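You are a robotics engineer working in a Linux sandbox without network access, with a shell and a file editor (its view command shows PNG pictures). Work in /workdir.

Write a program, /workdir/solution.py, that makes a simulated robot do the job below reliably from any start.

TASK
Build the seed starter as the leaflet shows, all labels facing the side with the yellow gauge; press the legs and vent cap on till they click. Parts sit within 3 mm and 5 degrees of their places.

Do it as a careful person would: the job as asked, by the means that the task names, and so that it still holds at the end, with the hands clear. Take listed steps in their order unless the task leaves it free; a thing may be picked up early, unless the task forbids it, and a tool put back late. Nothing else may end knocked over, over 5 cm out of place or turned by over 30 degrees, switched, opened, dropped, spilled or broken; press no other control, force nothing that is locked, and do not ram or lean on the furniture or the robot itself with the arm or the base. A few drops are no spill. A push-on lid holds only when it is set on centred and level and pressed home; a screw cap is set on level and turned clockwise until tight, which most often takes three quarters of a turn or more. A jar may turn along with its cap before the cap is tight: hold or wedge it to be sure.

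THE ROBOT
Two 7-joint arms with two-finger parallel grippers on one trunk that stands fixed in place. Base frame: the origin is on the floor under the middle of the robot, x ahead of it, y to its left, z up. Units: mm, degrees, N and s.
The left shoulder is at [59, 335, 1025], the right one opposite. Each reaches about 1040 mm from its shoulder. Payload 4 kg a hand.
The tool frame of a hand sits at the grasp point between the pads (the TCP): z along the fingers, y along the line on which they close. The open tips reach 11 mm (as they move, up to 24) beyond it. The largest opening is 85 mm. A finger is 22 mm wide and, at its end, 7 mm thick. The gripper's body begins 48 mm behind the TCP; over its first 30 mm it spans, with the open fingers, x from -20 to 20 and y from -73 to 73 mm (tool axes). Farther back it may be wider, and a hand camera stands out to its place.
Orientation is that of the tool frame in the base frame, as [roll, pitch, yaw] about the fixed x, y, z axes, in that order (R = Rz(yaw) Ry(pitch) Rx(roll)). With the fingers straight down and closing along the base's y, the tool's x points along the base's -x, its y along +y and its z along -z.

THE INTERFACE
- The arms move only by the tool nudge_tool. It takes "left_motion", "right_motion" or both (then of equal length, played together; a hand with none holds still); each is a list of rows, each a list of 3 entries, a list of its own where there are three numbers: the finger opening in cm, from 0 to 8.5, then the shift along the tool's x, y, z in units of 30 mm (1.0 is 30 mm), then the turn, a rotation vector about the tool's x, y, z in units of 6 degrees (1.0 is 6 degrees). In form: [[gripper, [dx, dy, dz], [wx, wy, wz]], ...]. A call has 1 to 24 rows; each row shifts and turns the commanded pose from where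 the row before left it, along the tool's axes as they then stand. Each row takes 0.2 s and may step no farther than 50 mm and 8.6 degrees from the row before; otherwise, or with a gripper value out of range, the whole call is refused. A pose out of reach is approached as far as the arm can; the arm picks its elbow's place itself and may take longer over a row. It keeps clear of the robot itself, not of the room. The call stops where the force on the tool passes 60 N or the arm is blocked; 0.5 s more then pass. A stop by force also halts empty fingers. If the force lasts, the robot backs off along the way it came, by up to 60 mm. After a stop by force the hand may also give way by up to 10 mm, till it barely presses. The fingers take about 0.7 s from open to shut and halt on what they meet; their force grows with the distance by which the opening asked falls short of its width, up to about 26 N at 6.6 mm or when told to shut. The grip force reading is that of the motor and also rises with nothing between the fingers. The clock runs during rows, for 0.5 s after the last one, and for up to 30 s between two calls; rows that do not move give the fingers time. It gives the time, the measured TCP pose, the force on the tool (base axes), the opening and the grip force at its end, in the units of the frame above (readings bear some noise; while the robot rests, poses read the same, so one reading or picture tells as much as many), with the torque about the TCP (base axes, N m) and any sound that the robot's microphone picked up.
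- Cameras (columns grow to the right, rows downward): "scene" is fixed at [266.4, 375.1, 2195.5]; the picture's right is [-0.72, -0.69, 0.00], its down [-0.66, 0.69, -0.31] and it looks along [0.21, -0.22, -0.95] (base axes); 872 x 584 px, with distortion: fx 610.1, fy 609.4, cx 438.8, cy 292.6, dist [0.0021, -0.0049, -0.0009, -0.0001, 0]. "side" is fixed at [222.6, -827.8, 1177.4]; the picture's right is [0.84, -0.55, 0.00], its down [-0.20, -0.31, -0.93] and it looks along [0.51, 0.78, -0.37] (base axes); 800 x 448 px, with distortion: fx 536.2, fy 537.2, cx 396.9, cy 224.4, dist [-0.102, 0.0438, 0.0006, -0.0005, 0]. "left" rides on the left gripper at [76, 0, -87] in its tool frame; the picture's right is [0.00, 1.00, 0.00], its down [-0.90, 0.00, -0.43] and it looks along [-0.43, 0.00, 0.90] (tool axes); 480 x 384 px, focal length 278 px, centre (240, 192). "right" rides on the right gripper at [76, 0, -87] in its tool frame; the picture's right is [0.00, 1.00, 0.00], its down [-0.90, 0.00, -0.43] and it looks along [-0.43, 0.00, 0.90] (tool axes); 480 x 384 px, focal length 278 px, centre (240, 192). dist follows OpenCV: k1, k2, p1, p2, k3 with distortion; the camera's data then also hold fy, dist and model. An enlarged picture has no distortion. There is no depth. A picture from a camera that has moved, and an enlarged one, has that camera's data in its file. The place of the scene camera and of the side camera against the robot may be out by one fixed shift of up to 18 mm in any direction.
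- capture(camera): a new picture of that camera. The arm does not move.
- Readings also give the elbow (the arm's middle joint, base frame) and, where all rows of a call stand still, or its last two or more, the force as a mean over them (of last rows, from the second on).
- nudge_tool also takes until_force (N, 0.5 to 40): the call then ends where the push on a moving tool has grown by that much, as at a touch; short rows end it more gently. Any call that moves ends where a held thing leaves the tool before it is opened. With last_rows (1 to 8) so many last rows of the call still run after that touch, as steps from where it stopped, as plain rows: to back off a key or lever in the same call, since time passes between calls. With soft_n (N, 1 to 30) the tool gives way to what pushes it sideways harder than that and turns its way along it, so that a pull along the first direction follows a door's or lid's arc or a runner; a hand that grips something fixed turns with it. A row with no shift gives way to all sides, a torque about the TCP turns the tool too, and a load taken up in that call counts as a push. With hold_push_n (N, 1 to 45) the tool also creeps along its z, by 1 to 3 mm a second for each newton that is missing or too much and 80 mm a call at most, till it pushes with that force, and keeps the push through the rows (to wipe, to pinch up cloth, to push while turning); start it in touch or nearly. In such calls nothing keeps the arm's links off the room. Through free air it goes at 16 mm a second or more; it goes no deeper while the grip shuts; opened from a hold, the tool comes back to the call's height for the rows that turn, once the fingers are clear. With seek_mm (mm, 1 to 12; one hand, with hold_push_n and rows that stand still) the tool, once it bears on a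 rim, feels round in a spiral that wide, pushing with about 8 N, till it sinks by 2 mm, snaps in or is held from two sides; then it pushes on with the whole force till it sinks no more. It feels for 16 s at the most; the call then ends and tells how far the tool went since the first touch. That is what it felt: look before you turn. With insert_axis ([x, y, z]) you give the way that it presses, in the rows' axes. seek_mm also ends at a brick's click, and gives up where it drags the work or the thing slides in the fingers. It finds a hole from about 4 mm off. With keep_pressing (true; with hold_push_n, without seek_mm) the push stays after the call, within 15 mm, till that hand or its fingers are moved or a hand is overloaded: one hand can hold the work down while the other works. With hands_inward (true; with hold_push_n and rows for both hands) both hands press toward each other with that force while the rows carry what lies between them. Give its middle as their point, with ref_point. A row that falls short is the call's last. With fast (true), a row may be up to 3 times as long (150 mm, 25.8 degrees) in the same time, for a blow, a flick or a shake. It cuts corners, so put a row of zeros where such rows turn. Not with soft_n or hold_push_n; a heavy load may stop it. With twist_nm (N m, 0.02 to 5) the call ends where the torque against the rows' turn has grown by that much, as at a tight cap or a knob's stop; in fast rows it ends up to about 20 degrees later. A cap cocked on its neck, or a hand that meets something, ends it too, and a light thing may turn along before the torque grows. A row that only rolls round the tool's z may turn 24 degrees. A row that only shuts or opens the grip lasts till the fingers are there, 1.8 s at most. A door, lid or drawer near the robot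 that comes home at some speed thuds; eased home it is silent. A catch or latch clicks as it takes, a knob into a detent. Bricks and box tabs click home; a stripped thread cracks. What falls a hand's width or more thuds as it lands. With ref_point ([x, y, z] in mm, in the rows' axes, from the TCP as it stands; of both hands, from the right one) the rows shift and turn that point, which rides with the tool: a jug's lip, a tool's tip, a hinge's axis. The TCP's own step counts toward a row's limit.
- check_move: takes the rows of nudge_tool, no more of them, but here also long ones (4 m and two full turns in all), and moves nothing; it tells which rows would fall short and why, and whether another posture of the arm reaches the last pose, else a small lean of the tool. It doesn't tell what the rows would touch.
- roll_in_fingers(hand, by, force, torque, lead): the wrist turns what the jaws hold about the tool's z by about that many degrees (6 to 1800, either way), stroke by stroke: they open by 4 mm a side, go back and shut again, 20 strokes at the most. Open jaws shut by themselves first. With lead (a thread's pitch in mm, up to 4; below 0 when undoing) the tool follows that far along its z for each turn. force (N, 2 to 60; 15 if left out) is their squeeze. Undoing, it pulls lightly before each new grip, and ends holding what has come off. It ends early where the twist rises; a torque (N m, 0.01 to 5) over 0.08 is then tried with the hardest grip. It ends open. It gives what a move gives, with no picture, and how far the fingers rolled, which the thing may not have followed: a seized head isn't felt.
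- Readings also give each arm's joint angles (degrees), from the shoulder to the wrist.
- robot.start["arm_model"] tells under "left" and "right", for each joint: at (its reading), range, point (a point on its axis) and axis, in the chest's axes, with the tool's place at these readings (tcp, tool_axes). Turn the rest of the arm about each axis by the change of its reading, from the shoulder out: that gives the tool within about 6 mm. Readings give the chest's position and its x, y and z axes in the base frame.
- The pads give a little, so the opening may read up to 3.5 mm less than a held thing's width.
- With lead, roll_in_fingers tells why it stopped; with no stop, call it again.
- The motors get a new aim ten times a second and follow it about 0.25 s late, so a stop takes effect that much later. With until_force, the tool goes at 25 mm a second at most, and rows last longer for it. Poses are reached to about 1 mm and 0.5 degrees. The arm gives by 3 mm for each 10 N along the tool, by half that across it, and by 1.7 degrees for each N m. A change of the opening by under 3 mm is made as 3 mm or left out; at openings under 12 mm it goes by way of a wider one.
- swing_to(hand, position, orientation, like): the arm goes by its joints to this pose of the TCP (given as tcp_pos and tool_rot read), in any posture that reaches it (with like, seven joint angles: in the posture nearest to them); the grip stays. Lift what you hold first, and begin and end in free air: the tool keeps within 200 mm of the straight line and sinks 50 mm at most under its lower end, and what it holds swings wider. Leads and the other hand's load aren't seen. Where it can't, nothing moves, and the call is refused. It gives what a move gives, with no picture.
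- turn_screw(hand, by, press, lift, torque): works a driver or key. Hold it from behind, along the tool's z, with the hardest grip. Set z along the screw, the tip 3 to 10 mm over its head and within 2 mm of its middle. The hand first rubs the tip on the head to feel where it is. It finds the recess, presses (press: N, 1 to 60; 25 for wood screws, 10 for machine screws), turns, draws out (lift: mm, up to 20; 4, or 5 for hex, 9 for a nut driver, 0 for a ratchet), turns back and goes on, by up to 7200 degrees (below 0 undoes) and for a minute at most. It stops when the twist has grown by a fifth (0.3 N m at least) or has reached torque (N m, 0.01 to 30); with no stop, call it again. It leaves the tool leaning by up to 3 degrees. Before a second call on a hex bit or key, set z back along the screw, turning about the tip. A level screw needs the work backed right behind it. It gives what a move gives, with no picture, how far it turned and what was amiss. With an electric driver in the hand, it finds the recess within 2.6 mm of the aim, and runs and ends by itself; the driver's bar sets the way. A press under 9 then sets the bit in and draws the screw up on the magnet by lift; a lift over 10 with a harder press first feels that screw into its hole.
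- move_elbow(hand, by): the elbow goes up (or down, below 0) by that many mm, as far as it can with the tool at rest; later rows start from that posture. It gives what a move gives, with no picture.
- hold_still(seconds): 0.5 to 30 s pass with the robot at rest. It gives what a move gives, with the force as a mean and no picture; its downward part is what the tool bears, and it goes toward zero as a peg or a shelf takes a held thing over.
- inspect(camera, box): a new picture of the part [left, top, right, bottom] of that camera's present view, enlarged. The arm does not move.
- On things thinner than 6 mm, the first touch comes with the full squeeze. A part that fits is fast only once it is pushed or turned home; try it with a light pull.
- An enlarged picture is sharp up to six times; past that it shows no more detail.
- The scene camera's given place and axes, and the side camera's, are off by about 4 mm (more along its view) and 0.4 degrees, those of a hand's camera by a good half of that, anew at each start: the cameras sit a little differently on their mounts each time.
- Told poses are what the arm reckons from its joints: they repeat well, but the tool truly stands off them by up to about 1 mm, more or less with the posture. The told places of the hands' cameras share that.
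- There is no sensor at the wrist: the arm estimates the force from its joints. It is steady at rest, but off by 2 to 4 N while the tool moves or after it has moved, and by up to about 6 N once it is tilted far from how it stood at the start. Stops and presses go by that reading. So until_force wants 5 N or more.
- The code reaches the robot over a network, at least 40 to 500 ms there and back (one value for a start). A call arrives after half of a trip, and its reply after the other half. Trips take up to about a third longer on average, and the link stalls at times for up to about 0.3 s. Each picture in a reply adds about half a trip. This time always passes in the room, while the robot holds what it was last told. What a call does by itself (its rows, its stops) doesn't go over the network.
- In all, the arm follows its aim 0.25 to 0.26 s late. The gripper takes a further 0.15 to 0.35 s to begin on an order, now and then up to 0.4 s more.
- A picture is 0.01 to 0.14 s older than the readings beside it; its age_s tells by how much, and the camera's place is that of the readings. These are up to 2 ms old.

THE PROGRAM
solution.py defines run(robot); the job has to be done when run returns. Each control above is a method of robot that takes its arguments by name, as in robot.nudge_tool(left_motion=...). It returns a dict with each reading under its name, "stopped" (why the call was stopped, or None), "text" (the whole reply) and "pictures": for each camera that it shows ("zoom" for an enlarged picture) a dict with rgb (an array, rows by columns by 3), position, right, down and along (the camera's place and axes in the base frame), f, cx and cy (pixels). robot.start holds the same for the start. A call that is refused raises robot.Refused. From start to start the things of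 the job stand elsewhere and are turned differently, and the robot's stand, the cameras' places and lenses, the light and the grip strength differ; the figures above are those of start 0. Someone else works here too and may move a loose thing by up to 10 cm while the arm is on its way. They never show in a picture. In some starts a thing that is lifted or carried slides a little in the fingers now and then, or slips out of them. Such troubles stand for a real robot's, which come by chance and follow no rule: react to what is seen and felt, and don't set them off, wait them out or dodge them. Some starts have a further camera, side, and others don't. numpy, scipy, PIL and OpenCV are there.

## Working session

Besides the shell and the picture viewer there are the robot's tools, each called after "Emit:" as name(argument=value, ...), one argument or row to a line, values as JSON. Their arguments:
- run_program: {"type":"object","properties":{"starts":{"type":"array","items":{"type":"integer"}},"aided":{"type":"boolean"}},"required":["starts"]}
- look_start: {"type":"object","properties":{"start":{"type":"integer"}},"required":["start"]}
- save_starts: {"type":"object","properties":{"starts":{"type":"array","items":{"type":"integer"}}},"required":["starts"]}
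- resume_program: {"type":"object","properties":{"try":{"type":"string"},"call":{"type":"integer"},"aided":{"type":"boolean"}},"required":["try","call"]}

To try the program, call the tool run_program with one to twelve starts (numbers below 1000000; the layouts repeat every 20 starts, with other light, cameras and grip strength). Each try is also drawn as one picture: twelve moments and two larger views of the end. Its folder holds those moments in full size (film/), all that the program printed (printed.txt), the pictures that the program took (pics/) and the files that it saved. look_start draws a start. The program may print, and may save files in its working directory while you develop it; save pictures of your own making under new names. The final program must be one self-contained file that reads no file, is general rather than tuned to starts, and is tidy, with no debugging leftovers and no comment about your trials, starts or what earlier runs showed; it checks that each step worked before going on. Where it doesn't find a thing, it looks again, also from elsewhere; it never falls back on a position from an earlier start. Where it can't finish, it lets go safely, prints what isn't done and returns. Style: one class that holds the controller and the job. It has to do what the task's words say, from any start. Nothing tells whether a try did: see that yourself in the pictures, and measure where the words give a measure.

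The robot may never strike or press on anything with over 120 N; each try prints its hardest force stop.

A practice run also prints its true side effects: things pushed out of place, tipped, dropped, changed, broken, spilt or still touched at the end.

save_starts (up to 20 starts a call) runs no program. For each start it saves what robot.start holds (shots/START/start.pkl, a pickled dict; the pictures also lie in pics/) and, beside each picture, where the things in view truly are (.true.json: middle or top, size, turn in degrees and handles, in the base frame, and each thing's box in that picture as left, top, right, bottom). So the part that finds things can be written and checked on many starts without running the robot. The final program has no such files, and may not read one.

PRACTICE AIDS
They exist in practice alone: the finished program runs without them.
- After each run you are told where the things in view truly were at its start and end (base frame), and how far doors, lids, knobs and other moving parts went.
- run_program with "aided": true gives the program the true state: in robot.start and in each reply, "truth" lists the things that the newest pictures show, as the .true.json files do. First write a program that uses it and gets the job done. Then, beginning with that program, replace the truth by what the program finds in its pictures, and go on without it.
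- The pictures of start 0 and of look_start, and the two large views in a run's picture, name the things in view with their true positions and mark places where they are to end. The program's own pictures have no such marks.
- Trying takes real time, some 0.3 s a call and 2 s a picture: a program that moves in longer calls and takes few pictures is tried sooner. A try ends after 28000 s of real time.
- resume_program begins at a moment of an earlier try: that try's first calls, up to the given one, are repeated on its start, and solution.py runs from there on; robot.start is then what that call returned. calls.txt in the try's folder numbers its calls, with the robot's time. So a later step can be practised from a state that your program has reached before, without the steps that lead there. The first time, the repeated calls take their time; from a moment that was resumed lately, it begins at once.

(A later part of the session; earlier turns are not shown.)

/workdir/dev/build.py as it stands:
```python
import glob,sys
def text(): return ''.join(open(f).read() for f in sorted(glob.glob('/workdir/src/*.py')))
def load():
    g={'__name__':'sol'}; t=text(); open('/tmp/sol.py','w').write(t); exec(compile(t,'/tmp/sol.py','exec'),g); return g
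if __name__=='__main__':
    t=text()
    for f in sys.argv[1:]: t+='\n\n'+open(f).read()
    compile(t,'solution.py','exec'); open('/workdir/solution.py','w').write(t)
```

```bash
cd /workdir && cat src/47_strays.py && cat dev/hook.py dev/mkresume.py dev/x_dome.py
```

```text
    # ---------------------------------------------------------- finding parts in any position

    def expected(self, picture):
        """For each pixel, the depth and the material of what is known to be there."""
        height, width = picture.rgb.shape[:2]
        pixels = np.stack(np.meshgrid(np.arange(0.5, width, 2), np.arange(0.5, height, 2)), -1)
        rays = np.dstack([(pixels - picture.centre) / picture.focal,
                          np.ones(pixels.shape[:2])]) @ picture.pose[:3, :3].T
        eye = picture.pose[:3, 3]
        depth = (self.table - eye[2]) / np.minimum(rays[..., 2], -0.01)
        material = np.zeros(depth.shape, int)
        names = list(MATERIALS)
        solids = [(pose, boxes + np.repeat((-2, 2), 3), "slate") for pose, boxes in picture.screens]
        for thing in self.standing():
            solids.append((thing.pose, SHAPES[thing.kind].boxes, MADE_OF[thing.kind]))
            if thing.kind == "pot":
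                solids.append((thing.pose, np.array([box(25, 25, 60, 61.2)]), "soil"))
        solids.append((self.tray.pose, np.array([box(5, 24, 0, 31, (-101, 0))]), "yellow"))
        for pose, boxes, name in solids:
            corners = self.project(picture, carried(pose, skin(boxes, 500)))[0] / 2
            (left, top), (right, bottom) = np.clip([corners.min(0), corners.max(0) + 2], 0,
                                                   width).astype(int)
            window = np.s_[top:bottom, left:right]
            hit = crossing(boxes, carried(inverse(pose), eye), rays[window] @ pose[:3, :3])
            material[window][hit < depth[window]] = names.index(name)
            depth[window] = np.minimum(depth[window], hit)
        return (each.repeat(2, 0).repeat(2, 1)[:height, :width] for each in (depth, material))

    def evidence(self, picture, kind):
        """Maps that are 1 where a part's colours show unexplained and -1 where they don't show."""
        red, green, blue = np.moveaxis(np.log(picture.rgb + 8) - self.white[picture.camera], -1, 0)
        tints = np.dstack([red - green, blue - (red + green) / 2, (red + green + blue) / 3])
        shown = np.argmin([(((tints - mean) / spread) ** 2).sum(-1)
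                           for mean, spread in MATERIALS.values()], 0)
        depth, known = self.expected(picture)
        scale = picture.focal[0] / np.median(depth)
        disc = cv2.getStructuringElement(cv2.MORPH_ELLIPSE, (2 * int(2.5 * scale) + 1,) * 2)
        maps = []
        for name in (MADE_OF[kind], "soil")[:1 + (kind == "pot")]:
            number = list(MATERIALS).index(name)
            mask = cv2.morphologyEx((shown == number).astype(np.uint8), cv2.MORPH_CLOSE, disc)
            explained = cv2.dilate((known == number).astype(np.uint8), disc)
            maps.append(np.where(mask, 1.0 - explained, -1.0).astype(np.float32))
        return Record(picture=picture, maps=np.array(maps), depth=depth, scale=scale)

    def clues(self, pictures, kind):
        """Places on the bench where a part's colour shows unexplained, likeliest first."""
        found, area = [], self.bench() + (60, 0, -150, 0)
        last = self.trail.get(kind, self.tray)
        if kind == "dome":
            return [np.r_[middle_of(last)[:2], self.table + 80]]
        size = np.sort(np.ptp(SHAPES[kind].points, axis=0))[1] / 3
        for picture in pictures:
            view = self.evidence(picture, kind)
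            mask = np.maximum(view.maps, 0).max(0)
            peaks = (cv2.GaussianBlur(mask, (0, 0), size * view.scale)
                     - cv2.blur(mask, (int(14 * size * view.scale),) * 2))
            for _ in range(12):
                row, column = np.unravel_index(peaks.argmax(), peaks.shape)
                point = carried(picture.pose, view.depth[row, column] * np.r_[
                    ((column, row) - picture.centre) / picture.focal, 1])
                away = np.hypot(*(point - last.pose[:3, 3])[:2])
                if (peaks[row, column] > 0.12 and point[2] < self.table + 170
                        and (point[:2] > area[:2]).all() and (point[:2] < area[2:]).all()):
                    found.append((away / 400 - peaks[row, column], len(found), point))
                cv2.circle(peaks, (int(column), int(row)), int(5 * size * view.scale), 0, -1)
        return [point for _, _, point in sorted(found)]

    def backing(self, view, maps, points, layers=0):
        """The evidence at points; none where something known hides them."""
        pixels, depth = self.project(view.picture, points)
        size = np.array(view.depth.shape[::-1])
        column, row = np.moveaxis(np.clip(pixels + 0.5, 0, size - 1).astype(int), -1, 0)
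        seen = ((pixels > 0) & (pixels < size - 1)).all(-1) & (depth < view.depth[row, column] + 9)
        return maps[layers, row, column] * seen

    def cover(self, views, blurred, kind, middles, turns):
        """For each trial pose, how much of the part's area lies on its colours."""
        hull = patches(kind)
        across = turns.as_matrix().transpose(0, 2, 1).astype(np.float32)
        points, normals = hull.points @ across + middles[:, None], hull.normals @ across
        total = -np.maximum(self.table - 2 - points[..., 2].min(1), 0) / 40
        for view, maps in zip(views, blurred):
            facing = normals @ unit(view.picture.pose[:3, 3] - middles)[..., None]
            total = total + 4 / len(views) * np.mean(
                np.maximum(facing[..., 0], 0) * self.backing(view, maps, points, hull.soil), 1)
        return total

    def match_colours(self, pictures, kind, point):
        """Poses near a point at which a part covers its colours in all pictures, best first."""
        views = [self.evidence(picture, kind) for picture in pictures]
        chance = self.chance
        size = np.linalg.norm(patches(kind).points, axis=1).max()

        def blurred(width):
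            return [np.array([cv2.GaussianBlur(each, (0, 0), width * view.scale)
                              for each in view.maps]) for view in views]
        middles = (chance.uniform((-1, -1, 0), (1, 1, 1), (60000, 3)) * (30 + size, 30 + size, 170)
                   + (*point[:2], self.table))
        rough = blurred(size / 8)
        merit = sum(self.backing(view, maps.max(0)[None] + 0.5, middles)
                    for view, maps in zip(views, rough))
        middles = middles[np.argsort(-merit)[:500]].repeat(6, 0)
        turns = Rotation.random(len(middles), random_state=chance)
        best = np.argsort(-self.cover(views, rough, kind, middles, turns))[:48]
        middles, turns = middles[best], turns[best]
        for share in np.repeat((1, 0.6, 0.35, 0.2, 0.1, 0.05), 3):
            steps = chance.normal(size=(len(middles), 24, 6)) * share
            steps[:, 0] = 0
            steps = steps.reshape(-1, 6)
            index = np.arange(len(middles)).repeat(24)
            middles = middles[index] + steps[:, :3] * size / 6
            turns = Rotation.from_rotvec(steps[:, 3:] * 0.35) * turns[index]
            merit = self.cover(views, blurred(size * share / 12), kind, middles, turns)
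            best = merit.reshape(-1, 24).argmax(1) + np.arange(0, len(merit), 24)
            best = best[np.argsort(-merit[best])[:max(len(best) - 2, 1)]]
            middles, turns = middles[best], turns[best]
        return merit[best[0]], [
            pose_at(middle, turn) @ pose_at((0, 0, -SHAPES[kind].height / 2))
            for middle, turn in zip(middles, turns.as_rotvec(degrees=True))]

    def likely_poses(self, pictures, kind, point):
        """Guesses at the pose of a part near a point, and how far they may be out."""
        if kind == "dome":
            # It has no colour to go by, but it comes down about as it was last seen.
            yaw = azimuth(self.trail.get(kind, self.tray).pose[:3, 0])
            return [upright((point[0] + x, point[1] + y, self.table + z), yaw) for x, y, z in
                    product((-20, 0, 20), (-20, 0, 20), (0, 55, 80))], (9, 9, 8, 5, 5, 6)
        merit, poses = self.match_colours(pictures, kind, point)
        middle = pose_at(UP * SHAPES[kind].height / 2)
        flip = middle @ pose_at(turn=(180, 0, 0)) @ inverse(middle)
        guesses = []
        for pose in poses if merit > 0.2 else ():
            if len(guesses) < 6 and all(pose[:3, 2] @ other[:3, 2] < 0.98 for other in guesses):
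                guesses += [pose, pose @ flip]
        return guesses, (1.5, 1.5, 1.5, 3, 3, 3)

    def identify(self, pictures, kind, point):
        """The part that the pictures show near a point, however it lies, or None."""
        guesses, spread = self.likely_poses(pictures, kind, point)
        screens = self.screens(part(kind, upright(point)))
        thing = None
        for guess in guesses:
            pose, score = self.fit(pictures, kind, guess, spread, None, screens)
            score -= max(self.table - 2 - carried(pose, SHAPES[kind].points)[:, 2].min(), 0) / 10
            if score > (thing.score if thing else 0.5):
                thing = part(kind, pose, exact=True, stray=True, score=score)
        if thing and kind == "pot":
            thing.pose = self.along_slot(pictures, thing.pose)
        return thing

    def look_round(self, point, radius, count):
        """Hand pictures of a place, each from a side that differs from those before."""
        around = ring(radius, 0) + point
        screens = self.screens(part(None, upright(point)))
        options = []
        for hand, tool, cost in self.views(HANDS, point, 230 + 0.6 * radius):
            view = self.view_from(hand, tool, 85)
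            seen = self.in_sight(view, ring(20, 10)[::4] + point, screens).mean()
            options.append(Record(hand=hand, tool=tool, side=unit(view.pose[:3, 3] - point),
                                  cost=cost + 5 * (1 - seen)))
        pictures, sides = [], []

        def demerit(option):
            apart = angle_between(np.array(sides or [UP]), option.side).min()
            return (option.cost + 2 * self.parked[option.hand]
                    + (max(40 - apart, 0) / 4 if sides else apart / 8))
        while options and len(pictures) < count:
            best = min(options, key=demerit)
            options = [option for option in options if option.side @ best.side < 0.99]
            sides.append(best.side)
            pictures.append(self.look_from(best.hand, best.tool, np.r_[around, around + 40 * UP]))
        return pictures

    def examine(self, kind, point):
        """Looks at a place from three sides and adds the part that shows there, if any."""
        size = np.linalg.norm(patches(kind).points, axis=1).max()
        pictures = self.look_round(point, 40 + size, 3)
        thing = len(pictures) > 1 and self.identify(pictures, kind, point)
        if thing and (kind == "dome" or self.has_room(thing)):
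            self.things.append(thing)

    def glances(self, kind):
        """Pictures in which a missing part may show: of its last place, then of the whole bench."""
        last = self.trail.get(kind)
        if last and not last.stray:
            yield self.look_round(np.r_[middle_of(last)[:2], self.table + 20], 200, 1)
        pictures = self.survey()
        if kind in LABEL_ORDER:
            self.read_rack()
        yield pictures
        for y, x in product((-440, -220, 0, 220, 440), (-90, 90)):
            point = self.tray.pose[:3, 3] + (x, y, 0)
            pictures = self.look_round(point, 200, 1)
            if pictures and kind in SIGHTS:
                self.take_stock(pictures, np.tile(point[:2], 2) + (-250, -250, 250, 250), [kind])
            yield pictures

    def search(self, kind):
        """Looks for the missing parts of a kind till all are known or no place is left."""
        if kind in LABEL_ORDER and self.missing("rack"):
            self.survey()
            self.read_rack()
        visited = []
        for pictures in self.glances(kind) if self.missing(kind) else ():
            for point in self.clues(pictures, kind)[:4] if self.missing(kind) else ():
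                if self.missing(kind) and all(np.linalg.norm(point - other) > 40
                                              for other in visited):
                    visited.append(point)
                    self.examine(kind, point)
            if not self.missing(kind):
                return
# ---- development hook: logging and overlays
import pickle, time as _time
np.set_printoptions(suppress=True, precision=2, linewidth=200)
_LOG = open('log.txt', 'w'); _B = SeedStarterBuilder; _N = Record(calls=0, pics=0, fits=0, depth=0, truth=None, quiet=False)
def log(*a): print('  ' * _N.depth + ' '.join(str(x) for x in a), file=_LOG, flush=True)
def P(T): return '[%.1f %.1f %.1f | yaw %.1f tilt %.1f]' % (*T[:3, 3], azimuth(T[:3, 2]) if 45 < tilt_of(T) < 135 else azimuth(T[:3, 0]), tilt_of(T))
def _s(v):
    if isinstance(v, np.ndarray) and v.shape == (4, 4): return P(v)
    if isinstance(v, Record):
        if hasattr(v, 'grasp'): return 'plan(%s cost %.1f lean %s w %s play %s drop %s%s)' % (v.hand, v.cost, v.grasp.lean, v.grasp.width, v.play, v.drop, ' ASIDE' * v.aside)
        if hasattr(v, 'kind') and hasattr(v, 'seat'): return v.kind + P(v.seat)
        if hasattr(v, 'kind') and hasattr(v, 'pose'): return v.kind + P(v.pose)
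        return 'rec'
    if isinstance(v, (list, tuple)): return '(%s)' % ','.join(_s(x) for x in v) if len(v) < 4 else '<%d>' % len(v)
    if isinstance(v, float): return '%.2f' % v
    return str(v)[:60]
def _wrap(name):
    f = getattr(_B, name, None)
    if not f: return
    def g(self, *a, **k):
        log('>', name, *[_s(x) for x in a], '@%d t=%.0f' % (_N.calls, self.readings['time_s'])); _N.depth += 1
        try: r = f(self, *a, **k)
        finally: _N.depth -= 1
        if r is not None: log('<', name, _s(r))
        return r
    setattr(_B, name, g)
for _n in "find_tray survey read_rack install pick hand_over lower_load press check_seat feel_down check_load recover set_down examine identify tap unload look_round tick_off".split(): _wrap(_n)
class _Count:
    def __init__(s, r): s._r = r; s.start = r.start; s.Refused = r.Refused
    def __getattr__(s, n):
        f = getattr(s._r, n)
        def g(**k):
            _N.calls += 1
            try: r = f(**k)
            except s._r.Refused as e: log('REFUSED', n, e); raise
            if r.get('stopped') and 'as much as was asked' not in r['stopped']: log('STOP', r['stopped'][:150])
            if r.get('heard'): log('HEARD', r['heard'], '@%d' % _N.calls)
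            if r.get('truth') and n in ('capture', 'inspect'): _N.truth = r['truth']
            for l in r['text'].split('\n'):
                if 'reach' in l or 'slid' in l or 'slip' in l: log('NOTE', l[:200])
            return r
        return g
_fit = _B.fit
def _fit2(self, pictures, kind, guess, spread, pivot=None, screens=()):
    pose, score = _fit(self, pictures, kind, guess, spread, pivot, screens)
    pic = pictures[0]
    if pic.camera != 'scene' and not _N.quiet:
        _N.fits += 1; im = np.ascontiguousarray(pic.rgb[:, :, ::-1].clip(0, 255).astype(np.uint8))
        for T, c in ((guess, (255, 0, 255)), (pose, (0, 255, 255))):
            for u in self.project(pic, carried(T, self.outline(pic, kind, T, screens)[0]))[0]: cv2.circle(im, (int(u[0] * 16), int(u[1] * 16)), 12, c, -1, cv2.LINE_AA, 4)
        name = 'f%03d' % _N.fits; cv2.putText(im, '%s %.2f' % (kind, score), (150, 14), 0, .45, (0, 255, 255)); cv2.imwrite(name + '.jpg', im)
        pickle.dump(dict(pic={**vars(pic), 'rgb': pic.rgb.clip(0, 255).round().astype(np.uint8)}, kind=kind, guess=guess, spread=spread, pivot=pivot, screens=list(screens), pose=pose), open(name + '.pkl', 'wb'))
        pv = upright(carried(guess, (0, 0, SHAPES[kind].height / 2))) if pivot is None else pivot
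        d = inverse(pv) @ pose @ inverse(guess) @ pv
        log(name, kind, '%.2f' % score, P(pose), 'd', d[:3, 3].round(1), turn_of(d).round(1))
    return pose, score
_B.fit = _fit2
_init = _B.__init__
def _init2(self, robot): _init(self, _Count(robot))
_B.__init__ = _init2
def dump(b):
    for t in b.things: log('   ', t.kind, P(t.pose), 'mid', middle_of(t).round(1), 'loose' if t.loose else 'fixed', round(getattr(t, 'score', 0), 2))
_req = _B.require
def _req2(ok, what):
    if not ok: log('FAIL', what)
    _req(ok, what)
_B.require = staticmethod(_req2)
_inst = _B.install
def _inst2(self, *a):
    pickle.dump({k: v for k, v in vars(self).items() if k not in ('robot', 'readings', 'lens')}, open('state%d.pkl' % _N.calls, 'wb'))
    try: _inst(self, *a)
    except RuntimeError as e: log('GAVE UP', a[0].kind, e); raise
_B.install = _inst2
_fd = _B.feel_down
def _fd2(self, hand, goal, *a, **k):
    m0 = self.tool(hand); r = _fd(self, hand, goal, *a, **k); m = self.tool(hand)
    log('  miss before', (m0 - goal)[:2, 3], 'after', (m - goal)[:2, 3], 'rot', turn_of(m @ inverse(goal)), 'F', self.force(hand), 'w', self.opening(hand))
    return r
_B.feel_down = _fd2
_pr = _B.press
def _pr2(self, hand, *a):
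    m0 = self.tool(hand); r = _pr(self, hand, *a); m = self.tool(hand)
    log('  pressed', (m - m0)[:3, 3], 'rot', turn_of(m @ inverse(m0)), 'F', self.force(hand), 'w', self.opening(hand)); return r
_B.press = _pr2
_th = _B.take_hold
def _th2(self, hand, *a):
    try: _th(self, hand, *a)
    finally: log('  held w', self.opening(hand), 'F', self.force(hand))
_B.take_hold = _th2
_sv = _B.survey
def _sv2(self, *a):
    r = _sv(self, *a); dump(self); return r
_B.survey = _sv2
_id = _B.identify
def _id2(self, pictures, kind, point):
    pickle.dump(dict(state={k: v for k, v in vars(self).items() if k not in ('robot', 'readings', 'lens')}, kind=kind, point=point,
                     pics=[{**vars(p), 'rgb': p.rgb.clip(0, 255).round().astype(np.uint8)} for p in pictures]), open('id%d.pkl' % _N.calls, 'wb'))
    _N.quiet = True
    try: r = _id(self, pictures, kind, point)
    finally: _N.quiet = False
    ims = []
    for pic in pictures:
        im = np.ascontiguousarray(pic.rgb[:, :, ::-1].clip(0, 255).astype(np.uint8)); ims.append(im)
        if r:
            for u in self.project(pic, carried(r.pose, self.outline(pic, kind, r.pose)[0]))[0]: cv2.circle(im, (int(u[0] * 16), int(u[1] * 16)), 12, (255, 255, 0), -1, cv2.LINE_AA, 4)
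    cv2.imwrite('id%d.jpg' % _N.calls, np.hstack(ims)); log('IDENT', kind, '@%d' % _N.calls, r and (P(r.pose), round(r.score, 2)))
    return r
_B.identify = _id2
_cal = _B.calibrate
def _cal2(self):
    _cal(self); log('CAL table %.2f' % self.table, P(self.tray.pose), [(h, self.camera_error[h][:3, 3].round(1), turn_of(self.camera_error[h]).round(2)) for h in HANDS])
_B.calibrate = _cal2
import traceback
_run = run
def run(robot):
    try: _run(robot)
    except Exception: log(traceback.format_exc()); print(traceback.format_exc()[-300:])
    log('calls', _N.calls)
_gl = _B.glide
def _gl2(self, hand, *st, **k):
    r = _gl(self, hand, *st, **k)
    if not r: log('GLIDE', hand, 'to', P(st[-1]), 'at', P(self.tool(hand)), 'F', self.force(hand), 'j', self.readings[hand + '_joint angles'], self.readings['text'].split('\n')[0][:150])
    return r
_B.glide = _gl2
_hd = _B.holds
def _hd2(self, hand):
    r = _hd(self, hand)
    if not r: log('  not held: w', self.opening(hand))
    return r
_B.holds = _hd2
_tg = _B.tangled
def _tg2(self, hand):
    r = _tg(self, hand)
    if r: log('TANGLED', hand, self.readings[hand + '_joint angles'])
    return r
_B.tangled = _tg2
# mkresume.py try call [extra.py]: solution.py that goes on from the state saved at that call
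import sys,base64,pickle,subprocess,zlib
tr,call=sys.argv[1],sys.argv[2]
blob=base64.b64encode(zlib.compress(open(f'/workdir/runs/{tr}/state{call}.pkl','rb').read())).decode()
extra=open(sys.argv[3]).read() if len(sys.argv)>3 else 'def _go(b): b.prepare = lambda: None; b.build()\n'
open('/tmp/res.py','w').write(f'''
import base64, zlib
_STATE = pickle.loads(zlib.decompress(base64.b64decode("{blob}")))
{extra}
def _run(robot):
    b = object.__new__(_B); vars(b).update(_STATE); b.robot = _Count(robot); _N.calls = {call}
    b.readings = b.robot.hold_still(seconds=0.5)
    for k, v in _DEFAULTS().items():
        if not hasattr(b, k): setattr(b, k, v)
    b.lens = {{hand: b.capture(hand) for hand in HANDS}}
    _go(b)
def _DEFAULTS(): return dict(steps=[])
''')
subprocess.run(['python','/workdir/dev/build.py','/workdir/dev/hook.py','/tmp/res.py'],check=True)
def _go(b):
    step = [s for s in b.steps if s.kind == 'dome'][0]
    thing = b.loose('dome')[0]; step.seat = raised(step.seat, 1)
    def T():
        tr = _N.truth or []; tr = tr.get('things', []) if isinstance(tr, dict) else tr
        return ' '.join('%s %d %d %d y%d t%d' % (t['name'][-4:], *t['centre'], t['yaw'], t['tilt']) for t in tr if t['name'] in ('humidity dome', 'pot deck'))
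    plan, _ = b.route([thing], b.seat_of(step)); seat = b.seat_of(step)
    plan = b.pick(thing, plan, seat); hand = plan.hand; spin = inverse(seat) @ plan.seat
    load = b.load[hand]
    b.carry(hand, b.aloft(hand, b.seat_of(step) @ spin @ inverse(load.hold)))
    for err in [(0,0,0),(3,0,0),(-3,0,0),(0,3,0),(0,-3,0),(0,0,.8),(0,0,-.8),(3,3,0),(3,-3,0),(-3,3,0),(-3,-3,0),(0,0,1.5),(0,0,-1.5),(0,0,0)]:
      side = HANDS[hand]
      for again in range(4):
        ex, ey, ew = (0, 0, 0) if again else err
        b.check_load(hand); b.sight_bases(hand, step)
        log('TRUTH', T(), 'est', middle_of(thing).round(1), '%.1f t%.1f' % (azimuth(thing.pose[:3, 0]), tilt_of(thing.pose)), P(step.bases[0].thing.pose))
        seat = b.seat_of(step) @ upright((ex, ey, 0), ew); goal = seat @ spin @ inverse(load.hold)
        first, *rest = b.corner_first(seat, goal, side); goal = raised(rest[-1], -1); side = -side
        b.glide(hand, raised(first, 69), pace=30)
        s1 = b.feel_down(hand, first, 2.5); F = []
        if s1 < 3.5:
            for a, c in ((0, 12), (12, 24), (24, 36)): b.follow(hand, rest[a:c]); F.append(b.force(hand).round(0))
            s2 = b.feel_down(hand, raised(goal, -5), 2.5) - 5
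        else: s2 = 99
        if s2 < 1.5: b.set_grip(hand, 42)
        b.capture(hand)
        log('RESULT', (ex, ey, ew), '%.1f %.1f' % (s1, s2), *F, T())
        if s2 < 1.5:
            b.follow(hand, [raised(b.tool(hand), 0)]); b.set_grip(hand, 0); load.hold = inverse(b.tool(hand)) @ b.seat_of(step) @ spin
            load.hold = load.hold @ pose_at(-inverse(load.hold)[:3, :3] @ (0, (load.hold @ (0, 0, 96, 1))[1], 0))
        b.rise(hand)
        if s2 < 1.5: break
```

```bash
cd /workdir && cat src/20_parts.py && grep -n "install label\|install red\|install .* label" runs/020_start19/log.txt | head; ls runs/020_start19/state*.pkl
```

```text
# ----------------------------------------------------------------------------------- the kit

# Weights on the logarithms of red, green and blue that rise by 1 or more on entering a thing.
BLUISH = (-5, -5, 10)
WHITISH = (-3.5, -3.5, 10)
GREENISH = (-5, 5, 0)
REDDISH = (5, -5, 0)
YELLOWISH = (0, 5, -5)
WOODEN = (4, 0, -4)
GLASSY = (-20, 0, 20)
SLATY = (0, -7, 7)
LIGHT = (1.5, 1.5, 1.5)
DARK = (-1.5, -1.5, -1.5)

PEG_PLACES = list(product((50, -50), (-102, 102)))
POT_PLACES = list(product((36, -36), (60, 0, -60)))     # the back row, then the front row
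LABEL_ORDER = ("red label", "yellow label", "blue label")
RACK_PLACES = (-95, -57, -19, 19, 57, 95)
TRAY_FLOOR, DECK_LEVEL, DECK_PLATE, RACK_FLOOR = 4.0, 44.0, 6.5, 6.0
SLOT_FLOOR, CHIMNEY_TOP, LEG_HOLD, LABEL_HOLD = 28.0, 109.0, 24.0, 56.0
# How far above its seat a part may first touch what takes it.
ENTRY = {"leg": 9, "deck": 10, "pot": 46, "dome": 62, "cap": 13, **dict.fromkeys(LABEL_ORDER, 33)}
# How far short of its seat a part may come to rest and still be in.
SLACK = {"leg": 4.5, "deck": 4, "pot": 8, "dome": 1.5, "cap": 6.5,
         **dict.fromkeys(LABEL_ORDER, 16)}
CAP_LEVEL = 96.0
SLENDER = ("leg", *LABEL_ORDER)
# Parts that click, with the height at which finger tips can bear on them and the opening for it.
CLICKING = {"leg": (40, 10), "cap": (16, 0)}
CONVINCING = {"dome": 0.3, "rack": 0.4, "pot": 0.45}


def spread_of(kind):
    """How far a first sighting may be out, in three shifts and three turns."""
    if kind in LABEL_ORDER:
        return 2, 2, 0.5, 1.5, 2, 2
    return {"deck": (5, 5, 2, 4, 4, 3), "dome": (10, 10, 0.7, 0.2, 0.2, 4),
            "pot": (5, 5, 0.7, 0.3, 0.3, 8),
            "leg": (4, 4, 0.5, 0.5, 0.5, 8)}.get(kind, (5, 5, 0.7, 0.3, 0.3, 3))


def edge(rings, tints, within=(), beyond=(), facing=0):
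    """A convex piece whose outline shows, inside and outside those of its sister pieces."""
    return Record(points=np.vstack(rings), tints=np.array(tints, np.float32).T,
                  within=within, beyond=beyond, facing=facing)


def shape(edges, boxes, turns=2):
    """`turns` is the order of the symmetry about z, 0 for a round part."""
    boxes = np.array(boxes, float)
    return Record(edges=edges, boxes=boxes, turns=turns,
                  points=np.vstack([piece.points for piece in edges]),
                  corners=np.array([skin([each], 500) for each in boxes]), skin=skin(boxes, 14),
                  height=boxes[:, 5].max())


def deck_edges():
    edges = [edge([oblong(79.7, 120.6, 0), oblong(79.7, 120.6, 13)], [BLUISH, SLATY])]
    through = -np.array([BLUISH, SLATY])
    for place in POT_PLACES:
        first = len(edges)
        edges += [edge([oblong(24.3, 24.3, 3, centre=place)], through, within=[first + 1]),
                  edge([oblong(24.3, 24.3, 6.6, centre=place)], through, within=[first])]
    return edges


def peg_edge(place):
    return edge([ring(4, 4.5, place), ring(4, 11.6, place), ring(2.85, 13.6, place)], [REDDISH])


def label_shape(tints):
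    plate = [oblong(1.1, half, z) for half, z in ((2.5, 0), (9, 10), (9, 77), (6, 80))]
    return shape([edge(plate, tints)], [box(1.1, 9, 0, 80)])


SHAPES = {
    "tray": shape(
        [edge([oblong(97.2, 137.2, 30, 8), oblong(90, 130, 1, 8)], [GREENISH])]
        + [peg_edge(place) for place in PEG_PLACES],
        walls(97.2, 137.2, 4, 0, 30) + [box(93, 133, 0, 3), box(5, 22, 0, 30, (-100, 0))]
        + [box(halves[0], halves[1], 0, 12, (x * centre[0], y * centre[1]))
           for x, y in product((-1, 1), repeat=2)
           for halves, centre in (((8, 26), (102, 124)), ((26, 8), (84, 142)))]),
    "peg": shape([peg_edge((0, 0))], [box(4, 4, 0, 13)], 0),
    "leg": shape(
        [edge([ring(8, 0), ring(8, 40)], [WHITISH, REDDISH], beyond=[1]),
         edge([ring(4, 40), ring(4, 46.8), ring(2.25, 50)], [WHITISH, REDDISH], beyond=[0]),
         edge([ring(2.25, 50)], 2 * np.array([LIGHT, DARK]), within=[0], facing=1),
         edge([ring(4, 40), ring(4, 46.8)], 2 * np.array([LIGHT, DARK]), within=[0], facing=1)],
        [box(8, 8, 0, 40), box(4, 4, 40, 50)], 0),
    "deck": shape(
        deck_edges(),
        walls(79.5, 120.5, 2.5, 0, 13) + [box(12, 120, 0, DECK_PLATE)]
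        + [box(9, 120, 0, DECK_PLATE, (x, 0)) for x in (-69, 69)]
        + [box(79, half, 0, DECK_PLATE, (0, side * y))
           for side in (-1, 1) for half, y in ((6, 30), (18, 102))]),
    "pins": shape([edge([ring(2.4, 10, place)], 2 * np.array([LIGHT])) for place in PEG_PLACES],
                  [box(54, 106, 0, 10)]),
    "pot": shape(
        [edge([oblong(19.2, 19.2, 0, 3.5), oblong(25, 25, 61, 3.5)], [REDDISH]),
         edge([oblong(23.7, 23.7, 61, 2.3)], [(-3, 0, 0)], facing=1),
         edge([oblong(1.6, 9.5, 56)], [DARK], facing=1)],
        [box(22, 22, 0, 30), box(25, 25, 30, 61)]),
    "red label": label_shape([REDDISH]),
    "yellow label": label_shape([YELLOWISH]),
    "blue label": label_shape([BLUISH]),
    "dome": shape(
        [edge([oblong(75, 116, 0, 4), oblong(60.3, 102, 82.5, 5.4)], [GLASSY], beyond=[1]),
         edge([ring(15, 84), ring(15, 107.5), ring(13.6, 108.7)], [(20, -20, 0), LIGHT]),
         edge([ring(10.9, 108.7)], [DARK], facing=1),
         edge([oblong(60.3, 102, 82.5, 5.4)], [GLASSY], beyond=[1], facing=1)],
        [box(75, 116, 0, 30), box(70, 111, 30, 60), box(64, 106, 60, 85),
         box(15, 15, 85, CHIMNEY_TOP)]),
    "cap": shape(
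        [edge([ring(19, 0), ring(19, 14), ring(17, 16)], [GREENISH])], [box(19, 19, 0, 16)], 0),
    "rack": shape(
        [edge([oblong(19, 113, 0), oblong(19, 113, 31.5)], [WOODEN])]
        + [edge([oblong(3.4, 11.7, 31.5, centre=(0, y))], [DARK], facing=1) for y in RACK_PLACES],
        [box(19, 113, 0, 30)]),
    "block": shape(
        [edge([oblong(18, 80, 0), oblong(18, 80, 14.5)], [WOODEN])]
        + [edge([ring(8.5, 14.5, (0, y))], [DARK], facing=1) for y in (-60, -20, 20, 60)],
        [box(18, 80, 0, 14.5)]),
    # The wide open pads in the tool's frame; the boxes are the fingers behind them.
    "pads": shape(
        [edge([oblong(half, 3.2, z, centre=(0, y))
               for half, z in ((8.3, 10.9), (11.2, 6.9), (11.2, -26))], [DARK, REDDISH, BLUISH])
         for y in (-46, 46)], [box(12, 4, -40, -1, (0, y)) for y in (-51, 51)]),
}


def part(kind, pose, loose=True, exact=False, slot=None, stray=False, score=1.0):
    """A known thing; `slot` is its place in the rack and a `stray` was found out of its order."""
    return Record(kind=kind, pose=pose, loose=loose, exact=exact, slot=slot, stray=stray,
                  score=score)


def middle_of(thing):
    return carried(thing.pose, (0, 0, SHAPES[thing.kind].height / 2))


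# Red against green, blue against both, and lightness, all relative to the table; with spreads.
MATERIALS = {
    "table": ((0.02, -0.03, -0.15), (0.06, 0.07, 0.45)),
    "wood": ((0.19, -0.29, -0.35), (0.06, 0.08, 0.35)),
    "clay": ((0.44, -0.35, -0.7), (0.08, 0.08, 0.4)),
    "soil": ((0.22, -0.15, -0.95), (0.05, 0.05, 0.3)),
    "green": ((-0.41, 0.11, -0.75), (0.1, 0.06, 0.4)),
    "slate": ((-0.08, 0.25, -0.85), (0.05, 0.06, 0.25)),
    "white": ((-0.05, 0.15, 0.1), (0.04, 0.045, 0.35)),
    "red": ((0.72, -0.48, -0.73), (0.12, 0.08, 0.35)),
    "yellow": ((0.15, -1.0, -0.48), (0.08, 0.2, 0.35)),
    "blue": ((-0.3, 0.57, -0.39), (0.1, 0.1, 0.35)),
}
MADE_OF = {"tray": "green", "cap": "green", "deck": "slate", "pot": "clay", "rack": "wood",
           "block": "wood", "leg": "white", "peg": "white", "dome": "white",
           **{kind: kind.split()[0] for kind in LABEL_ORDER}}
COUNTS = {"tray": 1, "deck": 1, "dome": 1, "block": 1, "rack": 1, "pot": 6, "cap": 1, "leg": 4,
          **dict.fromkeys(LABEL_ORDER, 2)}


@lru_cache(maxsize=None)
def patches(kind):
    """Equal patches on a part's hull: places about its middle, normals and materials."""
    model, chance = SHAPES[kind], np.random.default_rng(0)
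    hull = ConvexHull(model.points)
    corners = model.points[hull.simplices]
    areas = np.linalg.norm(np.cross(*np.moveaxis(corners[:, 1:] - corners[:, :1], 1, 0)), axis=1)
    faces = chance.choice(len(areas), 4000, p=areas / areas.sum())
    points = (corners[faces] * chance.dirichlet((1, 1, 1), 4000)[..., None]).sum(1)
    solid = ((points[:, None, :2] > model.boxes[:, :2] - 1)
             & (points[:, None, :2] < model.boxes[:, 3:5] + 1)).all(-1).any(1)
    chosen, apart = [], np.where(solid, np.inf, 0)
    for _ in range(160):
        chosen.append(apart.argmax())
        spot = np.c_[points, 4 * hull.equations[faces, :3]]
        apart = np.minimum(apart, np.linalg.norm(spot - spot[chosen[-1]], axis=1))
    normals = hull.equations[faces[chosen], :3]
    return Record(points=points[chosen] - (0, 0, model.height / 2), normals=normals,
                  soil=((kind == "pot") & (normals[:, 2] > 0.9)).astype(int))


def sight(colour, heights, plan, holes=(), period=180, least=0.55, sure=0.5):
    """How a loose thing shows from above: `colour` tests tints relative to the table's."""
    return Record(colour=colour, heights=heights, plan=plan, holes=holes,
                  period=period, least=least, sure=sure)


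def is_green(red, blue, light):
    return red < -0.25


def is_wood(red, blue, light):
    return (blue < -0.15) & (red > 0.07) & (light > -0.85)


def is_glassy(red, blue, light):
    return (blue - red > 0.06) & (red < -0.015) & (red > -0.2) & (light > -0.5)


SIGHTS = {
    "tray": sight(is_green, (0, 28), [oblong(93, 133, 0)]),
    "deck": sight(lambda red, blue, light: (blue > 0.1) & (light < -0.6) & (red > -0.25),
                  (16,), [oblong(79, 120, 0)], [oblong(23, 23, 0, centre=at) for at in POT_PLACES]),
    "dome": sight(is_glassy, (15, 85), [oblong(62, 103, 0)], least=0.35, sure=0.2),
    "block": sight(is_wood, (0, 14), [oblong(18, 80, 0)], least=0.4, sure=0.55),
    "rack": sight(is_wood, (0, 32), [oblong(18, 111, 0)], least=0.4, sure=0.3),
    "pot": sight(lambda red, blue, light: (red > 0.12) & (light < -0.55),
                 (0, 30, 61), [oblong(21, 21, 0)], period=90, sure=0.35),
    "cap": sight(is_green, (0, 16), [ring(18, 0)], period=1, sure=0.6),
    "leg": sight(lambda red, blue, light: (blue > 0.05) & (abs(red) < 0.15) & (light > -0.6),
                 (8,), [oblong(8, 20, 0, centre=(0, -5)), oblong(4, 5, 0, centre=(0, 20))],
                 period=360, least=0.4, sure=0.66),
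}

# --------------------------------------------------------------------------------- the robot

HANDS = {"left": 1, "right": -1}
UPPER_ARM, FOREARM, HAND_LENGTH = 420.8, 314.4, 309.6
CAMERA_MOUNT = pose_at((75.85, 0, -87.2), (0, -25.47, 0)) @ pose_at(turn=(0, 0, 90))
LONGEST_SPAN = 728.0
TABLE_GUESS = 740.0
CELL, GRID = 5.0, 360
UP = np.array([0, 0, 1.0])
LEANS = (-45, -30, -15, 0, 10, 20, 30, 38, 45)


def cells(points):
    """Columns and rows of points in a plan of the table."""
    return np.clip(points[:, :2] / CELL + (0, GRID / 2), 0, GRID - 1).round().astype(np.int32)


def other_hand(hand):
    return "left" if hand == "right" else "right"


def tip_reach(opening):
    """How far the finger tips stand out past the tool point."""
    return np.sqrt(57.15 ** 2 - (opening / 2 - 4.9) ** 2) - 32.3


def finger_boxes(opening):
    gap, tip = opening / 2, tip_reach(opening)
    return np.array([box(half_x, wide / 2, tip - back, tip - front, (0, side * (gap + wide / 2)))
                     for side in (-1, 1)
                     for half_x, wide, front, back in ((11, 7, 0, 7), (11, 13, 7, 37),
                                                       (18, 21, 35, 50), (18, 37, 41, 58))])


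def body_boxes(opening):
    tip = tip_reach(opening)
    return np.array([box(20, 56 + opening / 4, tip - 72, tip - 56),
                     box(20, 64 + opening / 7, -102, tip - 72), box(40, 40, -230, -85),
                     box(10, 18, -130, -78, (-48, 0)), box(31, 16, -130, -80, (69, 0)),
                     box(22, 46, -175, -125, (60, 0))])


def hand_screens(tool, opening):
    """The parts of a hand that show in its own camera."""
    palm = body_boxes(opening)[:2]
    palm[0, 5] = -48
    return [(tool, finger_boxes(opening)), (tool, palm)]


@lru_cache(maxsize=None)
def hand_points(opening):
    """Points on the fingers and on the rest of the hand."""
    fingers = finger_boxes(opening)
    slim = fingers[:, 3] < 15
    return skin(fingers[slim], 3.5), skin(np.vstack([fingers[~slim], body_boxes(opening)]), 12)


def grasp(point, heading, lean, width, cost=0.0, frame=np.eye(4), flat=False):
    """Pads whose lowest corners are level with a point and that cover the line above it.

    On a `flat` thing they go on down from there till they touch what it lies on.
    """
    side = np.sign(lean) or 1
    back = side * 11 * max(1 - abs(lean) / 45, 0)
    corner = carried(upright(point, heading), (-back, 0, 0))
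    tool = tool_pose(corner, heading, lean) @ pose_at((side * 11, 0, -tip_reach(width)))
    return Record(tool=frame @ tool, width=width, lean=lean, flat=flat,
                  pivot=frame @ upright(np.add(point, (0, 0, 0 if flat else 8)), heading),
                  cost=cost + (lean / (40 if lean > 0 else 20)) ** 2)


317:> install red label[751.6 129.3 771.9 | yaw -0.0 tilt 0.0] @345 t=764
423:> install yellow label[751.6 69.3 771.9 | yaw -0.0 tilt 0.0] @454 t=1005
444:> install blue label[751.6 9.3 771.9 | yaw -0.0 tilt 0.0] @473 t=1037
463:> install red label[679.6 129.3 771.9 | yaw -0.0 tilt 0.0] @495 t=1080
runs/020_start19/state122.pkl
runs/020_start19/state160.pkl
runs/020_start19/state199.pkl
runs/020_start19/state221.pkl
runs/020_start19/state243.pkl
runs/020_start19/state260.pkl
runs/020_start19/state281.pkl
runs/020_start19/state303.pkl
runs/020_start19/state325.pkl
runs/020_start19/state345.pkl
runs/020_start19/state45.pkl
runs/020_start19/state454.pkl
runs/020_start19/state473.pkl
runs/020_start19/state495.pkl
runs/020_start19/state80.pkl
```

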